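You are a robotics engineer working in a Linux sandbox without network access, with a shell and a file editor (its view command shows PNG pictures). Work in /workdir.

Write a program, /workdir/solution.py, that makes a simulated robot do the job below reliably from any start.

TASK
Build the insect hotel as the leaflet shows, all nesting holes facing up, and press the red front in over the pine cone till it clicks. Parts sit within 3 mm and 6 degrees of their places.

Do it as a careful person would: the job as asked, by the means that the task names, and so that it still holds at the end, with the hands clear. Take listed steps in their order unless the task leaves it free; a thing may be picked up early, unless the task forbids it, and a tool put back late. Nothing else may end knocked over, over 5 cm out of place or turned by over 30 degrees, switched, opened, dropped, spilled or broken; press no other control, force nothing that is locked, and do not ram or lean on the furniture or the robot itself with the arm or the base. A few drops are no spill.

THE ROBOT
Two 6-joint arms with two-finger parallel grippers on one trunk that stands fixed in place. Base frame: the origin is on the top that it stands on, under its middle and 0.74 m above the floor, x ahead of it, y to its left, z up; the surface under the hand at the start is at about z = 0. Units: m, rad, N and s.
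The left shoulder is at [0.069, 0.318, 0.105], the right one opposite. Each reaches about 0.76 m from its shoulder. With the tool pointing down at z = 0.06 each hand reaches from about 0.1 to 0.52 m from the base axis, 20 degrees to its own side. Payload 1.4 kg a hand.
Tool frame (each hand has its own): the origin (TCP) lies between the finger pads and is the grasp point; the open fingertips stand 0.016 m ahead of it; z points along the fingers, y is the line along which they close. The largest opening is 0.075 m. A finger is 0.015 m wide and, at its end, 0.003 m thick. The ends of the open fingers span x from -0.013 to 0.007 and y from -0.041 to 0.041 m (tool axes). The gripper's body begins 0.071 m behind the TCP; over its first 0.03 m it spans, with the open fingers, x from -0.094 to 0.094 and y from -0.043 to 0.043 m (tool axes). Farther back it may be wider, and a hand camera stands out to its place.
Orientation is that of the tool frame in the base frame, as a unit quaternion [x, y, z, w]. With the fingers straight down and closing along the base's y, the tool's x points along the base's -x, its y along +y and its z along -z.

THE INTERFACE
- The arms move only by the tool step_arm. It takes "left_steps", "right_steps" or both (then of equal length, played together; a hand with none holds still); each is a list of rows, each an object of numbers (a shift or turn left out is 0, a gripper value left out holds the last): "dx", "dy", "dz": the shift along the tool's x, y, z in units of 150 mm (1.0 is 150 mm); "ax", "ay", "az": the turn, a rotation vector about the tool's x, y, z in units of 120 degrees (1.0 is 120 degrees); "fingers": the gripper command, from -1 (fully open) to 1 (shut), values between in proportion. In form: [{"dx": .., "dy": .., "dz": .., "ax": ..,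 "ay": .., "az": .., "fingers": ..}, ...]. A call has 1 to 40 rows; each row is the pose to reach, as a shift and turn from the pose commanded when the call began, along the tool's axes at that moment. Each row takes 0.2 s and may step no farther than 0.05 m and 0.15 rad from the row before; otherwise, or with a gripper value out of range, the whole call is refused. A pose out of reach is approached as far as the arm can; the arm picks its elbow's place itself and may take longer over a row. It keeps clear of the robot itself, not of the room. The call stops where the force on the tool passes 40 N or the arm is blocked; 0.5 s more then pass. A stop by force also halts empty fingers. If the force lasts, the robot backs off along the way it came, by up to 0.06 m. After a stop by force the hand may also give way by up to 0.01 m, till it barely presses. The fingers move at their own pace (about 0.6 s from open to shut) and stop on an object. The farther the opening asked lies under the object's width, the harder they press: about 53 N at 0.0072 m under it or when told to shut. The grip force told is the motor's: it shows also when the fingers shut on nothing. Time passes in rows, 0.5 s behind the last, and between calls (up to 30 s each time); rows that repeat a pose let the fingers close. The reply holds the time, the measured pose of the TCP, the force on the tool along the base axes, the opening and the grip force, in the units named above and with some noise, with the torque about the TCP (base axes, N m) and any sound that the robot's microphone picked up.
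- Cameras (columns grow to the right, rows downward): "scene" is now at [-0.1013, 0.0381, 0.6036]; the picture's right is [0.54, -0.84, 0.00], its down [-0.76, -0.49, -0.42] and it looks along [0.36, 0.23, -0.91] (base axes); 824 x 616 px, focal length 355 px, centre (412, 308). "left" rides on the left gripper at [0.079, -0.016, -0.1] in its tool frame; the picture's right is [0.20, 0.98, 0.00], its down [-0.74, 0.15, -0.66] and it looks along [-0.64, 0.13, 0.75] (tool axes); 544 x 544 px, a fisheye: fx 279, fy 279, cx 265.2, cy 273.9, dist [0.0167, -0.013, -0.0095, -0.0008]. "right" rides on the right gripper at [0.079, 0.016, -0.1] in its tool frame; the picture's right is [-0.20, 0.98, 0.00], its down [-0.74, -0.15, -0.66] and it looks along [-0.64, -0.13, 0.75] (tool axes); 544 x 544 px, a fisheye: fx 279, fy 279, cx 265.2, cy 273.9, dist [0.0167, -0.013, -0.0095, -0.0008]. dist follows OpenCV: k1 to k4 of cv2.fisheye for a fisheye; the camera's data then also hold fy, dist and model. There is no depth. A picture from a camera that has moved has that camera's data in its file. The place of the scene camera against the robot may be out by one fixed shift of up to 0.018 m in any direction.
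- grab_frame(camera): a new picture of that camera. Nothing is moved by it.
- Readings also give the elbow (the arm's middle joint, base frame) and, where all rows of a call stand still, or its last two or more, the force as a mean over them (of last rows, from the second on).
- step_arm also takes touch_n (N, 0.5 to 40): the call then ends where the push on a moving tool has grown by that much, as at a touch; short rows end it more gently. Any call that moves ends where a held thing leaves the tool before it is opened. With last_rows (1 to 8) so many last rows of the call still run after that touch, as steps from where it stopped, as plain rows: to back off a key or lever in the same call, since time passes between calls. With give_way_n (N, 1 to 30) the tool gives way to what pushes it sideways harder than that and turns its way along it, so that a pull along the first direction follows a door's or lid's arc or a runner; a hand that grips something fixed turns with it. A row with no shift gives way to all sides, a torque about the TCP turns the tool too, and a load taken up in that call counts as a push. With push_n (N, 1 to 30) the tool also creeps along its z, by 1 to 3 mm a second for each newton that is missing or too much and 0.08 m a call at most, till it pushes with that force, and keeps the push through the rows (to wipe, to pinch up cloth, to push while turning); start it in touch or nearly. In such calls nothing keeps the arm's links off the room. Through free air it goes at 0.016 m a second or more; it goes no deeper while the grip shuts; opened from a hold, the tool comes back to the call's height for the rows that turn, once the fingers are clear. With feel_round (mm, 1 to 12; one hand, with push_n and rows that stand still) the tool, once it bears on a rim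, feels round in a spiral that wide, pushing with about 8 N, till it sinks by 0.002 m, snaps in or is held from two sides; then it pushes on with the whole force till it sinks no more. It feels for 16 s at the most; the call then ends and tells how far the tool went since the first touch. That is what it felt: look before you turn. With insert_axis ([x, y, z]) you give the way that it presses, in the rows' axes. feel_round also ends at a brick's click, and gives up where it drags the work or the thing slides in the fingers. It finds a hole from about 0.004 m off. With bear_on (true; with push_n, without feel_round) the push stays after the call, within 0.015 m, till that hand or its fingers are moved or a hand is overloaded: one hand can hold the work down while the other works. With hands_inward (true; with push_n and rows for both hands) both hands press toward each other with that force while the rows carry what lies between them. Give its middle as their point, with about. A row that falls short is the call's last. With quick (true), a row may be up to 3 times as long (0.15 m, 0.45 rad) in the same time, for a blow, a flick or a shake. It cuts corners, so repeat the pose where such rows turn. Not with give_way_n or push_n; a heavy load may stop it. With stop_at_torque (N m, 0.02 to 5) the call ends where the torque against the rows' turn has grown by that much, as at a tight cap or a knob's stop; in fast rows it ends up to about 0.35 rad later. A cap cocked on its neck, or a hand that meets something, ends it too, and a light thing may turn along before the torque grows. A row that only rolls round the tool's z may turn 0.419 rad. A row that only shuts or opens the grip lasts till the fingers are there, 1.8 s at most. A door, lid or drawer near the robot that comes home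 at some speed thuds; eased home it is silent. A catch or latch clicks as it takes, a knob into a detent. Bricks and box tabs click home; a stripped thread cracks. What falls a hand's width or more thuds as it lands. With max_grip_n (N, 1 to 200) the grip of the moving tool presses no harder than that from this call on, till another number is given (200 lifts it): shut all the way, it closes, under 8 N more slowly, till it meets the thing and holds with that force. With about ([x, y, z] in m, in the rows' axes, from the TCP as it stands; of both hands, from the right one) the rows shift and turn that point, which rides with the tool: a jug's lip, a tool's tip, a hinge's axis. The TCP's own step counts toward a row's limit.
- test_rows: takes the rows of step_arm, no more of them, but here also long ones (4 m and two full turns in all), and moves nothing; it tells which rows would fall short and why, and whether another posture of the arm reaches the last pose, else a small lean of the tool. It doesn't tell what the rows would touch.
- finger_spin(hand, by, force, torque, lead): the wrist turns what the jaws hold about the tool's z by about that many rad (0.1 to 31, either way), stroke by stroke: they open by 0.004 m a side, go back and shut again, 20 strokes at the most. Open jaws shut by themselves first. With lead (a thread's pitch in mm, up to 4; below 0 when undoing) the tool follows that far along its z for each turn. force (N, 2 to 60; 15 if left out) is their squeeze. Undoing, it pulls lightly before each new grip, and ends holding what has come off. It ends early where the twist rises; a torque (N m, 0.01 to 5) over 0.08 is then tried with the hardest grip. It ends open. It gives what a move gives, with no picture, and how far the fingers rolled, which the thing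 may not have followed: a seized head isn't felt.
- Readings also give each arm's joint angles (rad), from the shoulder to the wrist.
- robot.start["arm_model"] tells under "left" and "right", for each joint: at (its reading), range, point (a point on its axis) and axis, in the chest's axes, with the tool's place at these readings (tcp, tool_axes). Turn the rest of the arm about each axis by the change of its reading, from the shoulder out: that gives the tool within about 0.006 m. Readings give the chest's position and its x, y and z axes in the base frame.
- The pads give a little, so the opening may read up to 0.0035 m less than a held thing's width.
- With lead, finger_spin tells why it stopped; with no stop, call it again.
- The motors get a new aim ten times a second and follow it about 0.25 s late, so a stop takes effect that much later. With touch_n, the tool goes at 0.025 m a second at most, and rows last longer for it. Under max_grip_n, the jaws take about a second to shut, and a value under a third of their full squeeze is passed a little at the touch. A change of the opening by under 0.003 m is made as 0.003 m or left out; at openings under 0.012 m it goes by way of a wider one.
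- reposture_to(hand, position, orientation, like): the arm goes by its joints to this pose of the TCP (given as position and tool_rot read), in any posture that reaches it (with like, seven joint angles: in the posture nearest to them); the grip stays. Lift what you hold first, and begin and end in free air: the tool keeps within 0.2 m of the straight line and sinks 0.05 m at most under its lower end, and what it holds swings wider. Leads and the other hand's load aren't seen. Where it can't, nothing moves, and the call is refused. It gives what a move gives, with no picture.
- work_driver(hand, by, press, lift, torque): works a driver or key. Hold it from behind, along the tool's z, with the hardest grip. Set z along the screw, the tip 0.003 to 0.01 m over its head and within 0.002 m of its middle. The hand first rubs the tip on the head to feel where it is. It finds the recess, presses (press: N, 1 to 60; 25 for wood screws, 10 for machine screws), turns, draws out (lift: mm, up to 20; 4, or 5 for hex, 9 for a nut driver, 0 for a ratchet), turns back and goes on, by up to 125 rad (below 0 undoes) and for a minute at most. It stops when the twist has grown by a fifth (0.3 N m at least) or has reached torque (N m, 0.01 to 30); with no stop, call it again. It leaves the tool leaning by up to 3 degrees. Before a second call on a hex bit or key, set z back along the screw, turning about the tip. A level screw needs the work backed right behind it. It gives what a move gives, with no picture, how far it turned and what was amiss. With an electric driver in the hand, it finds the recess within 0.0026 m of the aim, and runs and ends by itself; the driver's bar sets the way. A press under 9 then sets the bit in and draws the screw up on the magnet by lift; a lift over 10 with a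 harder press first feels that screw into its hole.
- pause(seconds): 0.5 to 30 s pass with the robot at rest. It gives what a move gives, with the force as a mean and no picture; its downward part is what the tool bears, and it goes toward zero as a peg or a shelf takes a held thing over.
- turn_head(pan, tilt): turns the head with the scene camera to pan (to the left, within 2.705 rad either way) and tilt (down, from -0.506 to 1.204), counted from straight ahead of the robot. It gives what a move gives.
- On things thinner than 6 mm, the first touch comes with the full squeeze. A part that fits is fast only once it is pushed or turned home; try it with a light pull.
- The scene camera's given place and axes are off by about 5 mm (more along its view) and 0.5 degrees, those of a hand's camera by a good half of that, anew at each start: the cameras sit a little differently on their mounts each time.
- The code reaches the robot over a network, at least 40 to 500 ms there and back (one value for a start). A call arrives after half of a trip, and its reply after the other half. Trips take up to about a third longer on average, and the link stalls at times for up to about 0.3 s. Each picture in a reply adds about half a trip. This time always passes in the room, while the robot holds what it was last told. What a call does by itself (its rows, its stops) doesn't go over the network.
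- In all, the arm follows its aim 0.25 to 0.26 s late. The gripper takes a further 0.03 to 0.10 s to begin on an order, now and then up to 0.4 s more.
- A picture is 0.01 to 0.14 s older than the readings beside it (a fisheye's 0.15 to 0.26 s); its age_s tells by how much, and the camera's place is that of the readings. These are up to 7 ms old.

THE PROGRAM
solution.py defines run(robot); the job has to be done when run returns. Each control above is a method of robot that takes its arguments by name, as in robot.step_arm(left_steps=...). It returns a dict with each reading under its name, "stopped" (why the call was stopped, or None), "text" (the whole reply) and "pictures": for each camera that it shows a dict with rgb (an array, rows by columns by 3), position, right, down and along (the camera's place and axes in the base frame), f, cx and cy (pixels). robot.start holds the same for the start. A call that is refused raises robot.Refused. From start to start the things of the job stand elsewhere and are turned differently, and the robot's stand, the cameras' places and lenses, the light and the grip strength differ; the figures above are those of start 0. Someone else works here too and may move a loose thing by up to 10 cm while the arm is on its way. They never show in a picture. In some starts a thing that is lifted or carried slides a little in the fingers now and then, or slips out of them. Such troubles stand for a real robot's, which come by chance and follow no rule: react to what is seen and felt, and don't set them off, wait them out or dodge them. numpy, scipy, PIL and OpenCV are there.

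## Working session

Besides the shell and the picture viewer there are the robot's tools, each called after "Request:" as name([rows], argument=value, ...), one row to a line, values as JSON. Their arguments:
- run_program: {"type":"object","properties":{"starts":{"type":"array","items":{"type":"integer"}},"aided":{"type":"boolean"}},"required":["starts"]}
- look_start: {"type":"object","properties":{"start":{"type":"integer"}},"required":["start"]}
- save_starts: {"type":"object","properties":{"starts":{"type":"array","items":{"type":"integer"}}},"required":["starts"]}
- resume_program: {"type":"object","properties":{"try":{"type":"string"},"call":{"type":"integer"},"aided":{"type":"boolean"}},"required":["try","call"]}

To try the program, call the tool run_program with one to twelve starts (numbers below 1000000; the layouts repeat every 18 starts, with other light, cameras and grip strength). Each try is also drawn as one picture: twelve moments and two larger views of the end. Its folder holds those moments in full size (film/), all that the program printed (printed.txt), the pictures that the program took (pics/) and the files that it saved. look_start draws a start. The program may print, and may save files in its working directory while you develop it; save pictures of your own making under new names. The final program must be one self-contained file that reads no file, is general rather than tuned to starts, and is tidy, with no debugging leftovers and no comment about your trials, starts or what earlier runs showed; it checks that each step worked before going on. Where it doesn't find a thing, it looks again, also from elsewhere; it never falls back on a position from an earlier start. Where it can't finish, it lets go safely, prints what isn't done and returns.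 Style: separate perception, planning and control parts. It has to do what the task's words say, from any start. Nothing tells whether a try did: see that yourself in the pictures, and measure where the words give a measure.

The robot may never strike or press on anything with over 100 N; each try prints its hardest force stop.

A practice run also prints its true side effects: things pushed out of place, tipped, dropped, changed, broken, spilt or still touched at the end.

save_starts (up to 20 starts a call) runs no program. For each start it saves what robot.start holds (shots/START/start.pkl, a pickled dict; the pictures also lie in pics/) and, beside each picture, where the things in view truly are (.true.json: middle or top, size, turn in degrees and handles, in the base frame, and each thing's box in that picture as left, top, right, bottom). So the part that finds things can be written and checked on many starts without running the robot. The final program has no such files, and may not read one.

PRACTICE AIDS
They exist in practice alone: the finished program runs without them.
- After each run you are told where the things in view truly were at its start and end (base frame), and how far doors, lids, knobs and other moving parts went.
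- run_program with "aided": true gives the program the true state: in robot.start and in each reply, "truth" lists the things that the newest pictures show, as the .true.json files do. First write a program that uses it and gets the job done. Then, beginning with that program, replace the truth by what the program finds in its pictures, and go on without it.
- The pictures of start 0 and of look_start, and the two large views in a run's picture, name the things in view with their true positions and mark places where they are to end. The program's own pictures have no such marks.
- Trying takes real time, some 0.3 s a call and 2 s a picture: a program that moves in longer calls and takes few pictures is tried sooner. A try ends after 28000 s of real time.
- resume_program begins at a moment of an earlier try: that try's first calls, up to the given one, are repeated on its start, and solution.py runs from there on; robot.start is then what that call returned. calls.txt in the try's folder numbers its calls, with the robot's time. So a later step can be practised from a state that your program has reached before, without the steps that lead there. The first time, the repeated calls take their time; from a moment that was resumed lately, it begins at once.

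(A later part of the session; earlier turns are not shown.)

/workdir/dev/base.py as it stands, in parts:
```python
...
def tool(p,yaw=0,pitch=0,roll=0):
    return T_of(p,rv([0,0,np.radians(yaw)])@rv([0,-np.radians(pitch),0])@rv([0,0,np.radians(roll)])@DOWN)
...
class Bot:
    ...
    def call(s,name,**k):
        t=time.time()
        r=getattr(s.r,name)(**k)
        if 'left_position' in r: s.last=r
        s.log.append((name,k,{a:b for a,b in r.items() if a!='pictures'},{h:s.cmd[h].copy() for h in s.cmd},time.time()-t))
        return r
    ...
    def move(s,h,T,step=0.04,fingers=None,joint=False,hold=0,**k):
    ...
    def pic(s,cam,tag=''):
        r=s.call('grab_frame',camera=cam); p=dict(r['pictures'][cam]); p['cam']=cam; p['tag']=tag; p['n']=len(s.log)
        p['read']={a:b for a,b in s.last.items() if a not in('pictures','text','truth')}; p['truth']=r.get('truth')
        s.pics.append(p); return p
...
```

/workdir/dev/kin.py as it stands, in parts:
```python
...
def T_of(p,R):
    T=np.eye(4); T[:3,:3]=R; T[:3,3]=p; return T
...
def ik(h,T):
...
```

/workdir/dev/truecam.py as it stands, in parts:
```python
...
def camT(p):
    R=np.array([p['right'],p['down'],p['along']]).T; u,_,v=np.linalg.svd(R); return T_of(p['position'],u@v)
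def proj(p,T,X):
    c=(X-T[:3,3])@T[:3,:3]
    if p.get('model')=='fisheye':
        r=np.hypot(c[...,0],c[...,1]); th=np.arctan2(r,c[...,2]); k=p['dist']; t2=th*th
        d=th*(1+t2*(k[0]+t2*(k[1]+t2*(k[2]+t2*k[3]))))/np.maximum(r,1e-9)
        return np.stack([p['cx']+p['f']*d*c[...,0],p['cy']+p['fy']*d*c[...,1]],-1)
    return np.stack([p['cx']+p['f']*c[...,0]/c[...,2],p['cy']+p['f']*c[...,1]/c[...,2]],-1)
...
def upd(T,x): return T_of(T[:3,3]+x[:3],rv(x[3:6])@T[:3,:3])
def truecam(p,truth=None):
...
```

```bash
cd /workdir; cat > dev/t.py <<'E'
import sys; sys.path.insert(0,'dev')
from truecam import *
import json
np.set_printoptions(precision=1,suppress=True,linewidth=200)
for s in range(18):
    d=pickle.load(open(f'shots/{s}/start.pkl','rb'))
    for h in('scene','left','right'):
        p=d['pictures'][h]; tr=json.load(open(f'shots/{s}/pics/000_{h}.true.json'))['things']
        T,e,n=truecam(p,tr)
        if T is None: continue
        C=camT(p)
        if h=='scene':
            if s<8: print(s,h,n,'%.2f'%e,(T[:3,3]-C[:3,3])*1e3,np.degrees(Rot.from_matrix(T[:3,:3]@C[:3,:3].T).as_rotvec()))
            continue
        M=T_of(d[h+'_position'],Rot.from_quat(d[h+'_tool_rot']).as_matrix()); X=np.linalg.inv(M)@C
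        Tt=T@np.linalg.inv(X); E=np.linalg.inv(M)@Tt
        print(s,h[0],n,'%.2f'%e,'cam',(T[:3,3]-C[:3,3])*1e3,'tcp w',(Tt[:3,3]-M[:3,3])*1e3,'rot w',np.degrees(Rot.from_matrix(Tt[:3,:3]@M[:3,:3].T).as_rotvec()),'X',X[:3,3]*1e3,p['f'],p['cx'],p['cy'])
E
python3 dev/t.py
```

```text
0 scene 13 2.59 [ 1.3 -7.5 -0.5] [ 0.2 -0.6  0. ]
0 l 7 4.15 cam [-4.9  8.4 11.4] tcp w [-6.8 11.3 10.5] rot w [1.3 1.  0.4] X [  78.2  -15.9 -100.7] 279.0 265.2 273.9
1 scene 12 2.24 [-1.4 12.7 -4.8] [-0.8 -0.1 -0.2]
1 l 5 3.82 cam [-0.1 -1.1  4.5] tcp w [0.2 0.1 5. ] rot w [-0.2 -0.4  1.1] X [  78.7  -16.8 -100.9] 279.0 265.2 273.9
2 scene 14 3.82 [ 9.7 -1.8 12.7] [0.1 0.4 0.2]
2 l 7 11.68 cam [ -1.3 -12.3   6.4] tcp w [-0.7 -4.7  8.3] rot w [ 3.4 -0.6  1.1] X [  78.6  -16.3 -100.7] 279.0 265.2 273.9
3 scene 16 1.96 [18.9 12.   9.7] [-0.   1.   0.1]
3 l 6 8.76 cam [-23.7   4.6  -6.4] tcp w [-9.7  1.5  5.2] rot w [ 0.6 -7.8 -2.8] X [  79.1  -15.9 -100.7] 279.0 265.2 273.9
3 r 3 9.62 cam [-35.3 -12.6 -49.2] tcp w [ -4.2   4.4 -18.5] rot w [  3.3 -19.4   7.4] X [  78.6   16.4 -100.5] 279.0 265.2 273.9
4 scene 13 5.42 [12.2 10.3  8. ] [-0.8  0.5  0.1]
4 l 5 8.12 cam [12.   6.9 17.2] tcp w [ 6.1 -1.8 12.2] rot w [-3.4  3.4 -1.8] X [  79.2  -16.3 -100.7] 279.0 265.2 273.9
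5 scene 11 1.67 [25.6 16.4 18.7] [-1.   2.1 -0.3]
5 l 4 5.51 cam [-18.5 -16.8   2. ] tcp w [ -5.2 -12.   14.5] rot w [ 4.3 -7.6 -1.6] X [  79.1  -16.1 -100.9] 279.0 265.2 273.9
5 r 3 8.44 cam [-19.1 -20.4 -26.3] tcp w [  0.1   0.9 -10.2] rot w [  6.4 -11.1   7.2] X [  78.7   16.4 -100.5] 279.0 265.2 273.9
6 scene 14 3.03 [ -7.4 -11.4  13.4] [-0.1  0.7  0.8]
6 r 5 15.37 cam [  6.7 -27.   -7.2] tcp w [  7.6 -13.   -7.6] rot w [ 7.9 -0.6 -0.2] X [  78.9   15.9 -100.8] 279.0 265.2 273.9
7 scene 13 3.63 [-8.3 12.6 10.4] [-0.1  0.4 -0.5]
7 l 4 11.01 cam [-18.8 -24.4  -8.7] tcp w [ -8.  -20.7   0.7] rot w [ 5.9 -5.4 -4.6] X [  78.8  -16.4 -100.9] 279.0 265.2 273.9
8 l 6 10.18 cam [5.9 5.2 1.7] tcp w [ 4.2  1.6 -0.1] rot w [ 0.6  1.5 -3.6] X [  78.9  -16.7 -100.6] 279.0 265.2 273.9
9 l 6 11.89 cam [ 9.6 13.   8.5] tcp w [-1.   6.7  0.5] rot w [-2.8  5.8 -0.9] X [  78.9  -16.  -100.2] 279.0 265.2 273.9
10 l 3 11.28 cam [-31.6  -6.4   5.2] tcp w [-14.8  -6.9  20.1] rot w [ 2.7 -9.5 -3.4] X [  78.5  -16.5 -100.8] 279.0 265.2 273.9
11 l 3 5.39 cam [ 30.8 -16.2  80.1] tcp w [ 9.  -8.5 67.8] rot w [ 5.6 12.1 -2.4] X [  78.7  -16.  -100.6] 279.0 265.2 273.9
12 l 5 7.14 cam [ 4.5 -2.1  8.7] tcp w [ 3.4 -3.8  7.6] rot w [-2.3  0.3  1.9] X [  78.4  -16.3 -100.8] 279.0 265.2 273.9
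13 l 5 4.78 cam [-16.7   2.2  10.9] tcp w [-14.5  12.8  15.1] rot w [ 8.6 -0.5 -3.1] X [  78.3  -16.4 -101. ] 279.0 265.2 273.9
14 l 5 11.46 cam [-2.3 -9.1 -3.1] tcp w [-0.3 -3.8 -0.7] rot w [-1.  -2.   5.3] X [  78.4  -16.4 -101. ] 279.0 265.2 273.9
15 l 6 9.22 cam [-20.9  -5.   -9.2] tcp w [-7.6 -0.4  2.9] rot w [ 2.7 -7.8  0. ] X [  79.1  -16.6 -100.7] 279.0 265.2 273.9
16 l 3 7.63 cam [ -2.6 -10.4  18.5] tcp w [ 1.6 -5.3 22.6] rot w [ 2.5 -2.4  0.5] X [  78.2  -16.2 -101. ] 279.0 265.2 273.9
17 l 6 6.77 cam [-5.4 -7.2  6.4] tcp w [-5.6 -1.9  7.2] rot w [ 0.8 -0.4  3. ] X [  79.1  -16.3 -100.7] 279.0 265.2 273.9
17 r 3 7.98 cam [-32.5 -16.1 -34.3] tcp w [-11.   -0.  -15.8] rot w [  4.8 -12.6   5.4] X [  78.4   16.7 -100.5] 279.0 265.2 273.9
```

```bash
cd /workdir
cat > dev/ba.py <<'E'
import sys; sys.path.insert(0,'/workdir/dev')
from truecam import *
import cv2, scipy.sparse as sp
from scipy.sparse.linalg import spsolve
def bear(p,u):
    u=np.asarray(u,float); x=(u[...,0]-p['cx'])/p['f']; y=(u[...,1]-p['cy'])/p.get('fy',p['f'])
    if p.get('model')=='fisheye':
        d=np.hypot(x,y); th=d.copy(); k=p['dist']
        for _ in range(12):
            t2=th*th; th=d/(1+t2*(k[0]+t2*(k[1]+t2*(k[2]+t2*k[3]))))
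        s=np.sin(th)/np.maximum(d,1e-9); return np.stack([x*s,y*s,np.cos(th)],-1)
    v=np.stack([x,y,np.ones_like(x)],-1); return v/np.linalg.norm(v,axis=-1,keepdims=True)
def ortho(p,T,o,ex,ey,n,interp=cv2.INTER_CUBIC):
    j,i=np.meshgrid(np.arange(n[0]),np.arange(n[1])); X=np.array(o)+j[...,None]*np.array(ex)+i[...,None]*np.array(ey)
    u=proj(p,T,X).astype(np.float32); c=(X-T[:3,3])@T[:3,2]; u[c<0.3*np.linalg.norm(X-T[:3,3],axis=-1)]=-10
    return cv2.remap(p['rgb'],u[...,0],u[...,1],interp),u
def feats(p,mask):
    # features in world-aligned virtual views, so that they match across poses
    T=camT(p); sift=cv2.SIFT_create(contrastThreshold=0.012); out=[]
    for o,ex,ey,n in [([.6,.6,.05],[0,-.0009,0],[-.0009,0,0],(1300,650)),([.66,.8,.45],[0,-.0012,0],[-.00035,0,-.00115],(1300,400))]:
        im,u=ortho(p,T,o,ex,ey,n); m=cv2.remap(mask,u[...,0],u[...,1],cv2.INTER_NEAREST)
        k,d=sift.detectAndCompute(cv2.cvtColor(im,cv2.COLOR_RGB2GRAY),m)
        if not k: continue
        xy=np.array([a.pt for a in k]); X=np.array(o)+xy[:,:1]*ex+xy[:,1:]*ey
        out.append((proj(p,T,X),d))
    if not out: return np.zeros((0,2)),np.zeros((0,128),np.float32)
    return np.vstack([o[0] for o in out]),np.vstack([o[1] for o in out])
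def skew(v):
    S=np.zeros(v.shape[:-1]+(3,3)); S[...,0,1]=-v[...,2];S[...,0,2]=v[...,1];S[...,1,0]=v[...,2];S[...,1,2]=-v[...,0];S[...,2,0]=-v[...,1];S[...,2,1]=v[...,0]; return S
def run_ba(pics):
    masks={}
    for h in('left','right'):
        st=[p['rgb'].max(2) for p in pics if p['cam']==h]
        if not st: continue
        m=(np.percentile(st,75,axis=0)>85).astype(np.uint8)*255; masks[h]=cv2.erode(m,np.ones((17,17),np.uint8))
    F=[feats(p,masks.get(p['cam'],np.full(p['rgb'].shape[:2],255,np.uint8))) for p in pics]
    B=[bear(p,f[0]) for p,f in zip(pics,F)]; T0=[camT(p) for p in pics]; N=len(pics)
    M=[]; bf=cv2.BFMatcher()
    for i in range(N):
        for j in range(i+1,N):
            if min(len(B[i]),len(B[j]))<10: continue
            m=np.array([(a.queryIdx,a.trainIdx) for a,b in bf.knnMatch(F[i][1],F[j][1],k=2) if a.distance<.7*b.distance]).reshape(-1,2)
            if len(m)<12: continue
            M.append((i,j,B[i][m[:,0]],B[j][m[:,1]]))
    I=np.concatenate([[m[0]]*len(m[2]) for m in M]); J=np.concatenate([[m[1]]*len(m[2]) for m in M]); A=np.vstack([m[2] for m in M]); C=np.vstack([m[3] for m in M])
    T=np.array(T0)
    def res(Ti,Tj):
        a=np.einsum('nij,nj->ni',Ti[:,:3,:3],A); c=np.einsum('nij,nj->ni',Tj[:,:3,:3],C); t=Tj[:,:3,3]-Ti[:,:3,3]+1e-7
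        return (np.cross(a,c)*t).sum(1)/np.sqrt((np.cross(t,a)**2).sum(1)+(np.cross(t,c)**2).sum(1))*279
    for sc in [20,20,10,10,5,5,3,3,2,2,1,1,1,.6,.6,.6,.4,.4,.4,.4]:
        r=res(T[I],T[J]); w=1/(1+(r/sc)**2)**2/min(sc,3)**2; cols=[];vals=[]
        for k in range(6):
            e=np.zeros(6); e[k]=1e-6; T2=np.array([upd(t,e) for t in T])
            vals+=[(res(T2[I],T[J])-r)/1e-6,(res(T[I],T2[J])-r)/1e-6]; cols+=[I*6+k,J*6+k]
        Jm=sp.csr_matrix((np.concatenate(vals),(np.tile(np.arange(len(r)),12),np.concatenate(cols))),shape=(len(r),6*N))
        H=(Jm.T@sp.diags(w)@Jm).toarray(); g=Jm.T@(w*r)
        x=np.concatenate([np.r_[a[:3,3]-b[:3,3],Rot.from_matrix(a[:3,:3]@b[:3,:3].T).as_rotvec()] for a,b in zip(T,T0)])
        pw=np.concatenate([[1/.01**2]*3+[1/(.01 if p['cam']=='scene' else .06)**2]*3 for p in pics])
        dx=-np.linalg.solve(H+np.diag(pw),g+pw*x); T=np.array([upd(t,e) for t,e in zip(T,dx.reshape(-1,6))])
    inl=abs(r)<.7; print('matches',len(r),'inl',inl.mean(),'med',np.median(abs(r)))
    return T,np.bincount(np.r_[I[inl],J[inl]],minlength=N)
if __name__=='__main__':
    np.set_printoptions(precision=1,suppress=True,linewidth=200)
    d=pickle.load(open(sys.argv[1]+'/data.pkl','rb')); T,n=run_ba(d['pics']); pickle.dump(T,open(sys.argv[1]+'/ba.pkl','wb'))
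    for k,(p,t,c) in enumerate(zip(d['pics'],T,n)):
        C=camT(p); h=p['cam']
        if h=='scene': print(k,h,c,(t[:3,3]-C[:3,3])*1e3,np.degrees(Rot.from_matrix(t[:3,:3]@C[:3,:3].T).as_rotvec())); continue
        M=T_of(p['read'][h+'_position'],Rot.from_quat(p['read'][h+'_tool_rot']).as_matrix()); X=np.linalg.inv(M)@C; Tt=t@np.linalg.inv(X)
        print(k,h[0],c,'tcp',(Tt[:3,3]-M[:3,3])*1e3,'rot',np.degrees(Rot.from_matrix(Tt[:3,:3]@M[:3,:3].T).as_rotvec()),'dq',np.degrees(ik(h,Tt)-ik(h,M)))
E
time python3 dev/ba.py runs/004_start17
```

```text
matches 52315 inl 0.6471566472331072 med 0.24063844327978565
0 l 2564 tcp [-6.8  4.   6.6] rot [0.7 0.1 2. ] dq [ 0.8 -0.3 -1.5  2.9  1.8  2.2]
1 l 2434 tcp [-7.   3.5  6.9] rot [ 0.8 -0.4  2.1] dq [ 0.8  0.4 -2.6  3.4  1.9  2.5]
2 l 2565 tcp [-10.7  -0.2   5.9] rot [ 0.2 -0.2  1.5] dq [ 1.3 -0.8 -0.3  2.1  1.9  2.3]
3 l 1876 tcp [-9.9  1.3  8.3] rot [ 0.5 -0.3  1.8] dq [ 1.  -1.3  0.1  2.   1.9  2.3]
4 l 1516 tcp [-7.2  5.7  9.5] rot [0.8 0.1 2. ] dq [ 0.4  0.1 -2.8  4.   1.4  2.1]
5 l 1369 tcp [-6.1  3.9 10.5] rot [ 1.4 -0.3  2.1] dq [ 0.6 -0.2 -2.2  3.5  1.7  2.4]
6 l 1175 tcp [-0.6  5.9 10. ] rot [ 2.1 -0.6  2.4] dq [ 0.1  0.  -2.4  3.5  1.9  2.5]
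7 l 912 tcp [1.4 6.1 8.9] rot [ 2.1 -0.8  2.3] dq [-0.1  0.1 -2.3  3.3  1.9  2.3]
8 l 1220 tcp [-4.9  6.8 12.5] rot [ 1.9 -0.1  2.1] dq [ 0.4 -0.4 -2.3  3.9  1.8  2.2]
9 l 867 tcp [-2.8 10.6  9.3] rot [ 2.  -0.7  2.4] dq [-0.  -0.9 -0.5  2.2  2.2  2.1]
10 l 549 tcp [-4.2  8.1 11.9] rot [ 2.  -0.3  2.4] dq [ 0.1 -0.6 -1.8  2.7  2.   2.4]
11 r 1879 tcp [-2.5 -4.  -8.4] rot [-1.6  1.1  0.3] dq [-0.   0.2  1.3  0.2  0.5 -0.6]
12 r 1950 tcp [ -7.1  -0.8 -13.6] rot [-0.5  1.6 -0.5] dq [ 0.4 -0.8  3.3 -0.6  0.3  0.9]
13 r 2117 tcp [-5.7  0.7 -3.5] rot [-1.2  3.1 -0. ] dq [ 0.4  2.2 -3.5  4.7  0.1  0.4]
14 r 1802 tcp [-4.4 -2.1  1.2] rot [-1.4  3.1 -0.1] dq [-0.   2.8 -5.2  5.9 -0.   0.1]
15 r 1122 tcp [-0.4 -6.4  1. ] rot [-2.2  2.1  0.1] dq [-0.4  2.6 -4.7  5.1  0.3 -0.7]
16 r 961 tcp [-3.9 -3.2  3.9] rot [-1.9  2.4  0.3] dq [ 0.   3.3 -6.5  6.3  0.2 -0.3]
17 r 1578 tcp [ 1.5 -4.3  0.4] rot [-3.1  0.8 -0.6] dq [ 0.1  2.7 -3.9  4.   1.6  0.5]
18 r 585 tcp [-3.2  2.5  4.1] rot [-1.   3.   0.6] dq [ 0.5  2.9 -4.9  5.2 -0.2 -0.1]
19 r 403 tcp [-3.3  7.1  3. ] rot [-0.1  3.3  0.7] dq [ 1.   2.9 -4.4  4.7 -0.5  0.3]
20 r 94 tcp [1.8 9.9 1. ] rot [1.4 3.4 1.4] dq [ 1.1  3.9 -5.2  4.9 -1.2 -0.4]
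21 r 1166 tcp [-6.1 12.4  2.4] rot [ 0.6  4.  -0.2] dq [ 1.8  2.6 -3.9  5.2 -0.2  2.1]
22 r 75 tcp [ -7.8   5.8 -10.6] rot [1.  3.2 1.7] dq [ 0.5  1.2  1.   0.8 -0.9 -1.3]
23 r 122 tcp [-12.3   5.6  -4.6] rot [-0.   2.4  0.6] dq [ 1.1 -0.3  1.5  1.2 -0.4  0.5]
24 r 96 tcp [-5.  -0.6  2.3] rot [0.8 2.  0.6] dq [-0.5  0.4 -1.   2.  -1.4 -1.1]
25 r 1963 tcp [-3.4  4.3  2. ] rot [-0.5  3.3  0.3] dq [ 0.6  2.8 -3.9  4.4 -0.5  0.4]
26 r 3085 tcp [ 1.4  0.1 -6.7] rot [-1.6  3.4 -0.3] dq [-0.1  2.7 -2.2  3.1  0.1  0.3]
27 scene 6374 [5.1 8.3 0.5] [ 0.1 -0.5 -0.2]
28 r 3140 tcp [ 1.5  0.1 -6.7] rot [-1.6  3.4 -0.3] dq [-0.1  2.6 -2.2  3.1  0.1  0.3]
29 l 2462 tcp [-6.1  1.   5.7] rot [ 0.2 -0.4  1.7] dq [ 1.4  0.2 -1.6  2.9  2.1  2.9]
30 r 3112 tcp [ 1.4  0.  -6.7] rot [-1.6  3.4 -0.3] dq [-0.1  2.6 -2.2  3.1  0.1  0.3]
31 scene 6847 [5.1 8.2 0.5] [ 0.1 -0.5 -0.2]
32 r 2957 tcp [ 1.4 -0.1 -6.9] rot [-1.6  3.3 -0.4] dq [-0.1  2.6 -2.1  3.   0.1  0.3]
33 scene 6775 [5.1 8.2 0.5] [ 0.1 -0.5 -0.2]
real	0m27.116s
user	0m40.140s
sys	0m2.422s
```

```bash
cd /workdir; cat > dev/t.py <<'E'
import sys; sys.path.insert(0,'dev')
from ba import *
np.set_printoptions(precision=4,suppress=True,linewidth=200)
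d=pickle.load(open('runs/004_start17/data.pkl','rb')); T=pickle.load(open('runs/004_start17/ba.pkl','rb')); P=d['pics']
def tri(obs):
    A=np.zeros((3,3)); b=np.zeros(3)
    for k,u in obs:
        v=T[k][:3,:3]@bear(P[k],u); M=np.eye(3)-np.outer(v,v); A+=M; b+=M@T[k][:3,3]
    X=np.linalg.solve(A,b); return X,[np.linalg.norm(proj(P[k],T[k],X)-u).round(1) for k,u in obs]
print('NR',tri([(6,(136,75)),(7,(132,172)),(8,(90,238)),(9,(97,238))]))
print('NL',tri([(6,(428,150)),(8,(205,50))]))
print('FL',tri([(8,(362,197)),(9,(317,37)),(10,(161,160))]))
print('FR',tri([(6,(131,256)),(9,(243,267))]))
z=tri([(6,(136,75)),(7,(132,172)),(8,(90,238)),(9,(97,238))])[0][2]
ims=[]
for k in (6,9):
    im,_=ortho(P[k],T[k],[.48,.125,z],[0,-.00025,0],[-.00025,0,0],(880,1000)); im=np.ascontiguousarray(im)
    for i in range(0,1000,80): cv2.putText(im,'%d'%(480-i/4),(0,i+4),0,.4,(0,255,255)); cv2.line(im,(28,i),(40,i),(0,255,255))
    for i in range(20,880,80): cv2.putText(im,'%d'%(125-i/4),(i-10,995),0,.4,(0,255,255)); cv2.line(im,(i,970),(i,982),(0,255,255))
    ims.append(im)
cv2.imwrite('view/a.png',np.hstack(ims)[...,::-1])
E
python3 dev/t.py
```

```text
NR (array([ 0.2342, -0.0592,  0.0798]), [np.float64(1.1), np.float64(0.4), np.float64(1.1), np.float64(1.4)])
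NL (array([0.2337, 0.1095, 0.0852]), [np.float64(0.3), np.float64(0.4)])
FL (array([0.3576, 0.1085, 0.0857]), [np.float64(0.5), np.float64(0.1), np.float64(0.5)])
FR (array([ 0.3575, -0.0604,  0.0815]), [np.float64(0.2), np.float64(0.1)])
```

View /workdir/view/a.png

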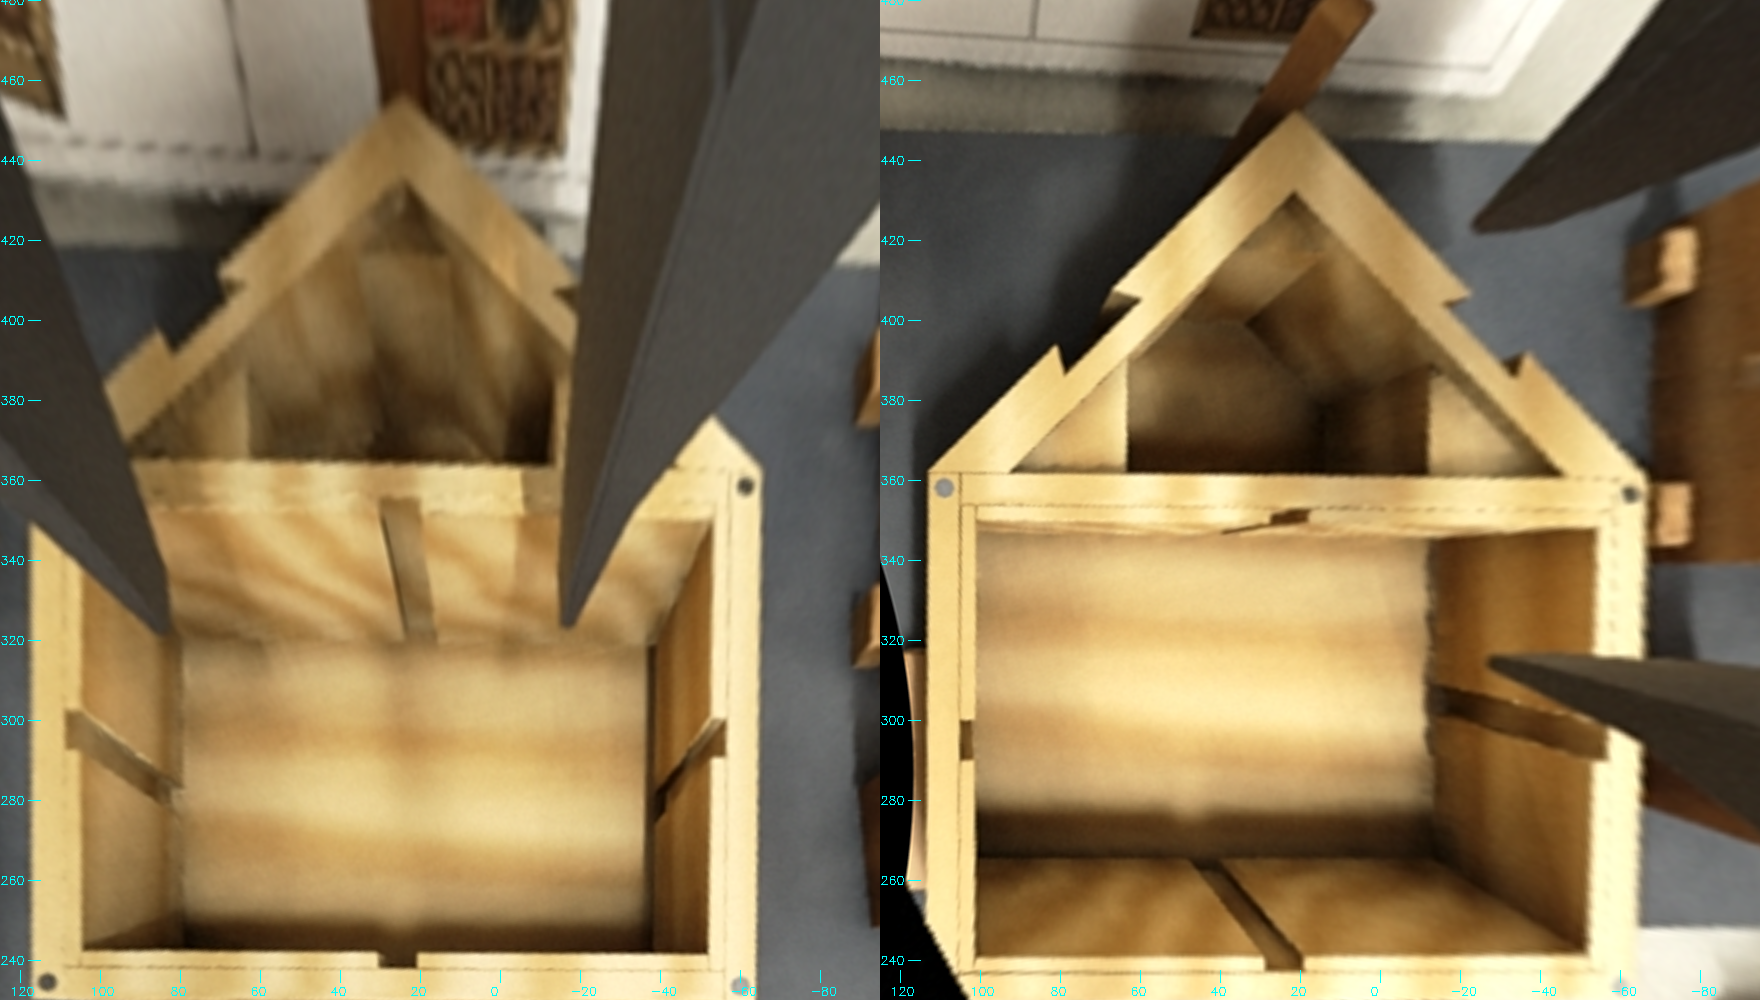

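```bash
cd /workdir; cat > dev/e2.py <<'E'
def main(b):
    L,R='left','right'
    for h,sg in((L,1),(R,-1)):
        b.move(h,tool([0.40,0.3*sg,0.2],0,30))
    for p,yaw,pitch,roll in [([.42,.33,.125],0,5,0),([.42,.38,.125],90,10,0),([.42,.28,.125],-90,10,0),([.30,.44,.125],30,0,0),([.30,.3,.125],0,0,0),([.2,.3,.125],0,0,0),([.2,.17,.125],-45,0,0),([.2,.05,.125],-45,0,0),([.4,.16,.125],-45,10,0)]:
        if b.move(L,tool(p,yaw,pitch,roll),hold=1): b.pic(L)
    b.move(L,tool([.36,.3,.2],0,30))
    for p,yaw,pitch,roll in [([.27,-.45,.135],-30,5,0),([.22,-.45,.135],-90,5,0),([.2,-.22,.135],30,5,0),([.2,-.2,.135],90,5,0),([.3,-.03,.135],50,10,0)]:
        if b.move(R,tool(p,yaw,pitch,roll),hold=1): b.pic(R)
    b.move(R,tool([.3,-.2,.22],0,40))
    b.move(L,tool([.30,.16,.13],0,0))
    b.move(R,tool([.33,.0,.33],90,65)); b.pic(R)
    for f in (-1,-.5,0,.5,1):
        b.move(L,tool([.30,.16,.13],0,0),fingers=f,hold=3); b.pic(L)
    b.pic(R)
    b.move(L,tool([.33,.13,.13],90,0),fingers=-1,hold=3); b.pic(R)
    b.move(L,tool([.33,.13,.13],90,0),fingers=1,hold=3); b.pic(R)
    b.move(R,tool([.3,-.2,.22],0,40))
    b.move(L,tool([.36,.2,.3],0,70))
    for f in (-1,0,1):
        b.move(L,tool([.36,.2,.3],0,70),fingers=f,hold=3); b.pic(L)
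    b.move(L,tool([.1,.55,.25],80,45),joint=True);b.move(R,tool([.1,-.55,.25],-80,45),joint=True)
    for pan,tilt in((0,1.0),(.5,1.0),(-.5,1.0)):
        b.call('turn_head',pan=pan,tilt=tilt); b.pic('scene')
E
cat dev/kin.py dev/base.py dev/e2.py > solution.py
```

```text
(no output)
```

Request:
run_program(starts=[5,9,2], aided=true)

```text
start 5: the program ran to its end; ended at 115 s after 66 calls; force stops 0; side effects: none; picture: runs/005_start5/film.png
truly, at the start (base frame, m): short divider middle [0.4, -0.145, 0.038], turned 0.0 degrees; long divider middle [0.4, -0.205, 0.038], turned 0.0 degrees; bamboo tube middle [0.165, 0.315, 0.012], turned -90.0 degrees; bamboo tube middle [0.15, 0.097, 0.034], turned -106.0 degrees; bamboo tube middle [0.173, 0.153, 0.012], turned 91.0 degrees; bamboo tube middle [0.301, 0.463, 0.012], turned -179.0 degrees; bamboo tube middle [0.305, 0.31, 0.046], turned 160.0 degrees; bamboo tube middle [0.305, 0.25, 0.046], turned -150.0 degrees; bamboo tube middle [0.305, 0.19, 0.046], turned -100.0 degrees; drilled block middle [0.166, -0.027, 0.034], turned 60.0 degrees; drilled block middle [0.165, -0.207, 0.025], turned 93.0 degrees; drilled block middle [0.145, 0.044, 0.034], turned 104.0 degrees; nesting brick middle [0.243, -0.44, 0.025], turned 11.0 degrees; reed bundle middle [0.375, 0.199, 0.046], turned -172.0 degrees; pine cone middle [0.458, 0.195, 0.033], turned -90.0 degrees; roof board middle [0.4, -0.274, 0.052], turned 0.0 degrees
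truly, at the end (base frame, m): short divider middle [0.4, -0.145, 0.038], turned 0.0 degrees; long divider middle [0.4, -0.205, 0.038], turned 0.0 degrees; bamboo tube middle [0.165, 0.315, 0.012], turned -90.0 degrees; bamboo tube middle [0.15, 0.097, 0.034], turned -106.0 degrees; bamboo tube middle [0.173, 0.153, 0.012], turned 91.0 degrees; bamboo tube middle [0.305, 0.31, 0.046], turned 160.0 degrees; bamboo tube middle [0.305, 0.25, 0.046], turned -150.0 degrees; bamboo tube middle [0.305, 0.19, 0.046], turned -100.0 degrees; drilled block middle [0.166, -0.027, 0.034], turned 60.0 degrees; drilled block middle [0.165, -0.207, 0.025], turned 93.0 degrees; drilled block middle [0.145, 0.044, 0.034], turned 104.0 degrees; nesting brick middle [0.243, -0.44, 0.025], turned 11.0 degrees; reed bundle middle [0.375, 0.199, 0.046], turned -172.0 degrees; pine cone middle [0.458, 0.195, 0.033], turned -90.0 degrees; roof board middle [0.4, -0.274, 0.052], turned 0.0 degrees; roof board middle [0.4, -0.339, 0.052], turned 0.0 degrees
  0.135] err [1.4 1.  0.3] [-0.  -0.3  0.3] dq [ 5 -3  1 -2 -4  1] F [0.8, -0.1, 0.6] w 0.0749  
26 t=48.7 r [ 0.2   -0.22   0.135] err [-0.8 -1.5 -0.1] [-0.1 -0.  -0.2] dq [-3 -5  4  2  2  0] F [0.1, -1.0, -0.1] w 0.0749  
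28 t=52.0 r [ 0.2   -0.2    0.135] err [ 1.  -0.2 -0.4] [-0.1 -0.2 -0.3] dq [-2  0  2 -4  4  3] F [0.5, -0.4, -1.5] w 0.0749  
30 t=54.7 r [ 0.3   -0.03   0.135] err [ 0.  -1.7  1.3] [ 0.3  0.  -0.1] dq [-5 -8  6 -1 -4 -2] F [0.1, -0.1, 0.0] w 0.0749  
32 t=57.8 r [ 0.3  -0.2   0.22] err [1.1 1.2 0.4] [ 0.  -0.1  0.3] dq [ 2  3 -2 -4 -1 -3] F [0.4, 1.5, 1.5] w 0.0749  
33 t=59.6 l [0.3  0.16 0.13] err [-1.3  0.7 -1.1] [0.1 0.1 0. ] dq [ 0 -3  9 -3  1  0] F [-0.8, 1.2, 0.2] w 0.0749  
34 t=63.3 r [0.33 0.   0.33] err [ 0.3 -0.3 -0.8] [-0.1  0.1 -0.4] dq [ 0 -4  8 -7  5  7] F [-0.9, -1.1, -1.2] w 0.0749  
36 t=65.5 l [0.3  0.16 0.13] err [-1.1  0.8 -1. ] [0.1 0.  0. ] dq [ 0 -4  9 -4  2  0] F [-0.7, 0.4, -0.2] w 0.0749  
38 t=67.8 l [0.3  0.16 0.13] err [-1.2  0.7 -1. ] [0.1 0.  0. ] dq [ 1 -5  9 -4  2  1] F [-0.1, -0.7, -0.1] w 0.0561  
40 t=70.1 l [0.3  0.16 0.13] err [-1.2  0.6 -1. ] [ 0.1  0.  -0.1] dq [ 1 -4  9 -4  2 -1] F [0.3, 0.6, -0.5] w 0.038  
42 t=72.5 l [0.3  0.16 0.13] err [-1.2  0.5 -1. ] [ 0.1  0.  -0.1] dq [ 1 -4  9 -4  2 -1] F [-0.4, 0.3, 1.1] w 0.0191  
44 t=74.8 l [0.3  0.16 0.13] err [-1.2  0.5 -1. ] [ 0.1  0.  -0.1] dq [ 1 -4  9 -4  2 -1] F [0.1, 0.8, 0.2] w 0.0  
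47 t=80.1 l [0.33 0.13 0.13] err [ 0.   0.5 -0.5] [-0.1  0.2  0. ] dq [-3  2  0  1 -3 -3] F [0.2, -0.8, 0.0] w 0.0749  
49 t=82.7 l [0.33 0.13 0.13] err [-0.2  0.3 -0.1] [-0.2  0.   0. ] dq [-2 -2  3 -2 -3 -2] F [0.4, 0.4, 0.9] w 0.0  
51 t=86.8 r [ 0.3  -0.2   0.22] err [0.9 0.3 0.5] [ 0.3 -0.5 -0. ] dq [  0  -5   5 -10   1   0] F [0.2, -0.6, 0.0] w 0.0749  
52 t=90.9 l [0.36 0.2  0.3 ] err [ 0.7 -0.2  0.7] [-0.1 -0.   0.1] dq [ 0  3 -4  0  1  1] F [0.4, -0.8, 1.6] w 0.0  
53 t=93.0 l [0.36 0.2  0.3 ] err [ 0.7 -0.2  0.7] [-0.2 -0.   0. ] dq [-2  2 -3 -1 -2  1] F [0.8, -0.8, 0.4] w 0.0749  
55 t=95.3 l [0.36 0.2  0.3 ] err [0.9 0.2 0.6] [-0.2 -0.   0. ] dq [-4  2 -2 -2 -4  0] F [-0.2, -1.1, -0.6] w 0.038  
57 t=97.6 l [0.36 0.2  0.3 ] err [0.8 0.  0.7] [-0.2 -0.   0. ] dq [-3  2 -3 -1 -3  1] F [0.6, -0.5, -0.4] w 0.0  
59 t=103.0 l [0.1  0.55 0.25] err [ 0.4 -0.8  0. ] [ 0.2 -0.2  0.2] dq [ 3 -6  5 -3  3  6] F [0.0, 0.4, 0.7] w 0.0  
60 t=107.8 r [ 0.1  -0.55  0.25] err [ 0.4  1.6 -2.4] [ 0.2  0.2 -0.1] dq [ 7 -6 11 -1  8  5] F [0.1, 1.1, -1.1] w 0.0749

start 9: the program ran to its end; ended at 98 s after 66 calls; force stops 0; side effects: none; picture: runs/005_start9/film.png
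truly, at the start (base frame, m): short divider middle [0.4, -0.145, 0.038], turned 0.0 degrees; long divider middle [0.4, -0.205, 0.038], turned 0.0 degrees; bamboo tube middle [0.162, 0.331, 0.034], turned -35.0 degrees; bamboo tube middle [0.184, 0.417, 0.034], turned 123.0 degrees; bamboo tube middle [0.181, 0.127, 0.034], turned 43.0 degrees; bamboo tube middle [0.15, 0.051, 0.034], turned -150.0 degrees; bamboo tube middle [0.337, 0.417, 0.046], turned -172.0 degrees; bamboo tube middle [0.34, 0.323, 0.046], turned -129.0 degrees; bamboo tube middle [0.305, 0.25, 0.046], turned -150.0 degrees; bamboo tube middle [0.305, 0.19, 0.046], turned -100.0 degrees; drilled block middle [0.156, 0.197, 0.012], turned 98.0 degrees; drilled block middle [0.173, -0.258, 0.034], turned 57.0 degrees; drilled block middle [0.182, -0.06, 0.034], turned 7.0 degrees; nesting brick middle [0.213, -0.377, 0.046], turned 161.0 degrees; reed bundle middle [0.369, 0.157, 0.046], turned -38.0 degrees; pine cone middle [0.458, 0.195, 0.033], turned -90.0 degrees
truly, at the end (base frame, m): short divider middle [0.4, -0.145, 0.038], turned 0.0 degrees; long divider middle [0.4, -0.205, 0.038], turned 0.0 degrees; bamboo tube middle [0.162, 0.331, 0.034], turned -35.0 degrees; bamboo tube middle [0.181, 0.127, 0.034], turned 43.0 degrees; bamboo tube middle [0.15, 0.051, 0.034], turned -150.0 degrees; bamboo tube middle [0.337, 0.417, 0.046], turned -172.0 degrees; bamboo tube middle [0.34, 0.323, 0.046], turned -129.0 degrees; bamboo tube middle [0.305, 0.25, 0.046], turned -150.0 degrees; bamboo tube middle [0.305, 0.19, 0.046], turned -100.0 degrees; drilled block middle [0.156, 0.197, 0.012], turned 98.0 degrees; drilled block middle [0.173, -0.258, 0.034], turned 57.0 degrees; drilled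 block middle [0.182, -0.06, 0.034], turned 7.0 degrees; nesting brick middle [0.213, -0.377, 0.046], turned 161.0 degrees; reed bundle middle [0.369, 0.157, 0.046], turned -38.0 degrees; pine cone middle [0.458, 0.195, 0.033], turned -90.0 degrees; roof board middle [0.4, -0.274, 0.052], turned 0.0 degrees
 0.9 -1.3 -0.6] [ 0.1 -0.3  0.4] dq [ -4   5  -1  -6  -6 -11] F [0.0, 0.0, 0.2] w 0.075  
26 t=42.5 r [ 0.2   -0.22   0.135] err [-1.6 -2.1  0. ] [-0.1  0.3 -0.3] dq [-7 -4  3  7 -1 -2] F [-1.0, 0.1, 0.1] w 0.075  
28 t=45.4 r [ 0.2   -0.2    0.135] err [ 1.1 -0.7 -0.3] [-0.3 -0.3 -0.6] dq [-1  2  1 -3  8  9] F [-0.4, -0.9, 0.4] w 0.075  
30 t=47.6 r [ 0.3   -0.03   0.135] err [-1.7 -2.3 -0.2] [0.2 0.1 0.3] dq [ -2 -14  20  -7  -5  -6] F [-1.2, -1.0, -0.2] w 0.075  
32 t=50.2 r [ 0.3  -0.2   0.22] err [-1.5  1.1  0.9] [-0.3  0.1  0.4] dq [ 9  1 -6  9  4  0] F [0.2, 0.6, -0.2] w 0.075  
33 t=51.8 l [0.3  0.16 0.13] err [-0.1 -0.2  0.2] [ 0.2 -0.3  0. ] dq [ 4 -3  2 -2  6  4] F [-1.4, 1.1, -0.6] w 0.075  
34 t=55.3 r [0.33 0.   0.33] err [-0.5 -1.4  0.4] [ 0.2  0.  -0.5] dq [ -2 -11  14 -11   3   9] F [-0.5, 0.5, -0.1] w 0.075  
36 t=56.9 l [0.3  0.16 0.13] err [ 0.2 -0.2  0.2] [ 0.3 -0.3  0. ] dq [ 5 -1  0 -1  8  5] F [-0.7, 0.2, -1.3] w 0.075  
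38 t=58.7 l [0.3  0.16 0.13] err [0.3 0.2 0.3] [ 0.3 -0.1  0. ] dq [ 2  2 -3  3  6  2] F [-0.8, 0.4, 0.1] w 0.056  
40 t=60.6 l [0.3  0.16 0.13] err [ 0.2 -0.4  0.4] [ 0.3 -0.2  0. ] dq [ 5  1 -3  1  7  5] F [1.2, -1.0, -0.3] w 0.0381  
42 t=62.4 l [0.3  0.16 0.13] err [ 0.2 -0.2  0.4] [ 0.3 -0.2  0. ] dq [ 4  0 -3  1  7  4] F [0.8, -0.9, 0.9] w 0.019  
44 t=64.2 l [0.3  0.16 0.13] err [ 0.3 -0.2  0.4] [ 0.3 -0.2  0. ] dq [ 4  1 -3  1  7  4] F [-0.4, 0.6, 0.5] w 0.0  
47 t=68.6 l [0.33 0.13 0.13] err [ 0.8  0.3 -0.9] [ 0.1  0.1 -0.2] dq [-2  4 -2 -1  1 -5] F [-0.1, -0.5, -0.5] w 0.075  
49 t=70.7 l [0.33 0.13 0.13] err [ 0.2  0.  -1.6] [0.1 0.2 0.2] dq [ 0  4  1 -1 -1  2] F [0.7, -0.4, 0.0] w 0.0  
51 t=74.3 r [ 0.3  -0.2   0.22] err [0.4 1.  0.3] [-0.  -0.3  0.4] dq [ 4 -3  3 -7  1 -4] F [-0.1, 0.2, 1.0] w 0.075  
52 t=78.2 l [0.36 0.2  0.3 ] err [-0.6 -0.3 -0.9] [ 0.1 -0.2 -0.1] dq [ 4 -5  9 -8  3 -2] F [0.2, 0.3, 0.8] w 0.0  
53 t=80.0 l [0.36 0.2  0.3 ] err [-0.4  0.  -1.1] [ 0.1 -0.  -0.1] dq [ 1 -4  7 -5  0 -2] F [-0.4, 0.2, 0.3] w 0.0748  
55 t=81.8 l [0.36 0.2  0.3 ] err [-0.3 -0.1 -1.4] [-0.1 -0.  -0.1] dq [ 0 -4  9 -6 -1  0] F [-0.4, 0.8, 0.8] w 0.0378  
57 t=83.6 l [0.36 0.2  0.3 ] err [-0.4 -0.4 -1.4] [-0.1 -0.  -0.2] dq [ 0 -5  9 -7 -4  0] F [-0.4, 1.0, 0.7] w 0.0  
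59 t=88.5 l [0.1  0.55 0.25] err [-0.1  0.8 -1.4] [-0.1  0.  -0.2] dq [-3  2  4 -4 -4 -4] F [-0.4, 0.6, 0.8] w 0.0  
60 t=92.9 r [ 0.1  -0.55  0.25] err [ 0.3 -0.5 -0.2] [ 0.2  0.1 -0.3] dq [ 5  5 -3  2  8  6] F [-0.2, -0.3, -0.2] w 0.075

start 2: the program ran to its end; ended at 102 s after 66 calls; force stops 0; side effects: none; picture: runs/005_start2/film.png
truly, at the start (base frame, m): short divider middle [0.4, -0.145, 0.038], turned 0.0 degrees; long divider middle [0.4, -0.205, 0.038], turned 0.0 degrees; bamboo tube middle [0.257, 0.412, 0.046], turned 51.0 degrees; bamboo tube middle [0.189, 0.415, 0.034], turned -8.0 degrees; bamboo tube middle [0.174, 0.2, 0.034], turned 145.0 degrees; bamboo tube middle [0.173, 0.28, 0.034], turned 15.0 degrees; bamboo tube middle [0.489, 0.289, 0.046], turned 45.0 degrees; bamboo tube middle [0.305, 0.31, 0.046], turned 160.0 degrees; bamboo tube middle [0.401, 0.256, 0.046], turned 26.0 degrees; bamboo tube middle [0.305, 0.19, 0.046], turned -100.0 degrees; drilled block middle [0.163, -0.123, 0.034], turned 162.0 degrees; drilled block middle [0.162, -0.026, 0.034], turned 11.0 degrees; drilled block middle [0.188, -0.197, 0.034], turned -26.0 degrees; nesting brick middle [0.218, -0.398, 0.042], turned 86.0 degrees; reed bundle middle [0.379, 0.158, 0.046], turned -77.0 degrees; pine cone middle [0.458, 0.195, 0.033], turned -90.0 degrees
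truly, at the end (base frame, m): short divider middle [0.4, -0.145, 0.038], turned 0.0 degrees; long divider middle [0.4, -0.205, 0.038], turned 0.0 degrees; bamboo tube middle [0.174, 0.2, 0.034], turned 145.0 degrees; bamboo tube middle [0.173, 0.28, 0.034], turned 15.0 degrees; bamboo tube middle [0.489, 0.289, 0.046], turned 45.0 degrees; bamboo tube middle [0.305, 0.31, 0.046], turned 160.0 degrees; bamboo tube middle [0.401, 0.256, 0.046], turned 26.0 degrees; bamboo tube middle [0.305, 0.19, 0.046], turned -100.0 degrees; drilled block middle [0.163, -0.123, 0.034], turned 162.0 degrees; drilled block middle [0.162, -0.026, 0.034], turned 11.0 degrees; drilled block middle [0.188, -0.197, 0.034], turned -26.0 degrees; nesting brick middle [0.218, -0.398, 0.042], turned 86.0 degrees; reed bundle middle [0.379, 0.158, 0.046], turned -77.0 degrees; pine cone middle [0.458, 0.195, 0.033], turned -90.0 degrees; roof board middle [0.4, -0.274, 0.052], turned 0.0 degrees; roof board middle [0.4, -0.339, 0.052], turned 0.0 degrees
   0.   0.2] dq [ 6  5 -3 -2  1  1] F [0.2, -0.3, 0.1] w 0.0749  
26 t=44.0 r [ 0.2   -0.22   0.135] err [ 0.2 -1.7 -0.2] [-0.3  0.3 -0.4] dq [-7  4 -1  4  3  0] F [-0.6, 0.9, -1.0] w 0.0749  
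28 t=46.9 r [ 0.2   -0.2    0.135] err [ 1.6 -0.4  0.3] [-0.1 -0.2 -0.1] dq [-4  2 -2 -2  3 -3] F [0.2, 0.2, 1.1] w 0.0749  
30 t=49.3 r [ 0.3   -0.03   0.135] err [ 0.4 -1.6  1.1] [0.5 0.1 0. ] dq [-7 -9  7 -4 -8 -6] F [-0.4, -1.3, 0.0] w 0.0749  
32 t=52.3 r [ 0.3  -0.2   0.22] err [ 0.3  1.6 -0.2] [-0.1 -0.1  0.1] dq [ 9  3  0 -2  7  4] F [-1.0, 0.2, -0.9] w 0.0749  
33 t=54.0 l [0.3  0.16 0.13] err [-2.5  1.  -0.9] [ 0.1  0.  -0.3] dq [ 2 -9 14 -4  2 -4] F [-0.8, 1.1, 0.1] w 0.0749  
34 t=57.5 r [0.33 0.   0.33] err [ 0.2 -1.9 -0.6] [-0.1 -0.1 -0.4] dq [-3 -7 10 -3  5  0] F [-2.0, -0.6, -0.7] w 0.0749  
36 t=59.2 l [0.3  0.16 0.13] err [-2.4  1.2 -0.8] [ 0.1  0.  -0.3] dq [ 2 -9 14 -4  2 -4] F [-0.2, 0.9, 0.1] w 0.0749  
38 t=61.2 l [0.3  0.16 0.13] err [-2.4  0.9 -0.8] [0.1 0.  0.1] dq [ 2 -9 14 -4  2  4] F [0.4, 0.7, -0.2] w 0.0561  
40 t=63.1 l [0.3  0.16 0.13] err [-2.3  1.  -0.8] [0.1 0.  0.1] dq [ 1 -9 14 -4  2  3] F [0.1, 0.6, -0.6] w 0.038  
42 t=65.1 l [0.3  0.16 0.13] err [-2.4  0.7 -0.8] [ 0.1 -0.1  0. ] dq [  3 -10  15  -5   3   3] F [-0.2, -0.2, 0.8] w 0.0191  
44 t=67.1 l [0.3  0.16 0.13] err [-2.3  0.9 -0.8] [ 0.1 -0.1  0.1] dq [  2 -11  15  -6   3   4] F [-0.6, 1.0, -0.7] w 0.0  
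47 t=71.7 l [0.33 0.13 0.13] err [ 0.2  0.1 -2. ] [ 0.1  0.2 -0.3] dq [-1  5  2 -3  0 -7] F [0.5, 0.5, -0.6] w 0.0749  
49 t=73.9 l [0.33 0.13 0.13] err [-0.1  0.2 -1.7] [0.1 0.1 0.2] dq [ 0  1  6 -5  1  3] F [0.4, -0.1, -0.1] w 0.0  
51 t=77.7 r [ 0.3  -0.2   0.22] err [ 1.5 -0.8  2. ] [ 0.3 -0.3  0.1] dq [-10  -3  -3  -5  -8  -9] F [-0.4, -0.6, -1.9] w 0.0749  
52 t=81.6 l [0.36 0.2  0.3 ] err [-1.   0.9 -0.8] [ 0.3 -0.   0.4] dq [ 5 -3  5  1 13  0] F [-0.9, -1.0, -0.2] w 0.0  
53 t=83.5 l [0.36 0.2  0.3 ] err [-0.5  0.7 -1.2] [ 0.2  0.1 -0.1] dq [-2 -3  5  0 -3 -4] F [-0.1, 0.6, 0.1] w 0.0749  
55 t=85.4 l [0.36 0.2  0.3 ] err [-0.6  0.6 -1.1] [ 0.2  0.1 -0.1] dq [-1 -3  4  0 -2 -4] F [0.0, -0.3, 0.1] w 0.038  
57 t=87.4 l [0.36 0.2  0.3 ] err [-0.6  0.5 -1.2] [ 0.2  0.1 -0.1] dq [-1 -3  5  0 -2 -4] F [-0.6, 1.3, 0.3] w 0.0  
59 t=92.3 l [0.1  0.55 0.25] err [ 1.1 -2.9 -0.4] [ 0.  -0.2 -0.1] dq [  5 -11   7   3   0   5] F [1.0, -0.3, -0.1] w 0.0  
60 t=96.8 r [ 0.1  -0.55  0.25] err [ 1.3 -0.6 -0.8] [ 0.2  0.4 -0. ] dq [13  5 -1  0 14  6] F [0.5, -0.5, 0.7] w 0.0749
```

```bash
cd /workdir; ls -l --time-style=full-iso runs/00[5-9]*/{solution.py,data.pkl} | cut -c30-; grep UNREA runs/005*/printed.txt; ls runs/005*/pics/*.png | xargs -n1 basename | tr '\n' ' '
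```

```text
0842 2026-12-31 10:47:02.894057059 +0000 runs/005_start2/data.pkl
5937 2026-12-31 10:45:38.155397351 +0000 runs/005_start2/solution.py
0783 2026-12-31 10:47:10.354057416 +0000 runs/005_start5/data.pkl
5937 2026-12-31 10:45:38.201766160 +0000 runs/005_start5/solution.py
0780 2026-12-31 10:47:02.910057060 +0000 runs/005_start9/data.pkl
5937 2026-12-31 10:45:38.477566271 +0000 runs/005_start9/solution.py
000_left.png 000_right.png 000_scene.png 005_left.png 007_left.png 010_left.png 012_left.png 015_left.png 017_left.png 020_left.png 022_left.png 024_left.png 028_right.png 031_right.png 033_right.png 036_right.png 038_right.png 044_right.png 046_left.png 048_left.png 051_left.png 053_left.png 055_left.png 056_right.png 059_right.png 061_right.png 067_left.png 069_left.png 071_left.png 077_scene.png 079_scene.png 081_scene.png 000_left.png 000_right.png 000_scene.png 005_left.png 007_left.png 010_left.png 013_left.png 015_left.png 017_left.png 020_left.png 023_left.png 025_left.png 029_right.png 032_right.png 035_right.png 037_right.png 040_right.png 045_right.png 047_left.png 049_left.png 052_left.png 054_left.png 056_left.png 058_right.png 060_right.png 063_right.png 069_left.png 071_left.png 073_left.png 079_scene.png 081_scene.png 083_scene.png 000_left.png 000_right.png 000_scene.png 004_left.png 007_left.png 010_left.png 012_left.png 015_left.png 017_left.png 019_left.png 022_left.png 024_left.png 028_right.png 030_right.png 033_right.png 035_right.png 038_right.png 043_right.png 045_left.png 047_left.png 050_left.png 052_left.png 054_left.png 055_right.png 058_right.png 060_right.png 066_left.png 068_left.png 070_left.png 076_scene.png 078_scene.png 080_scene.png 
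```

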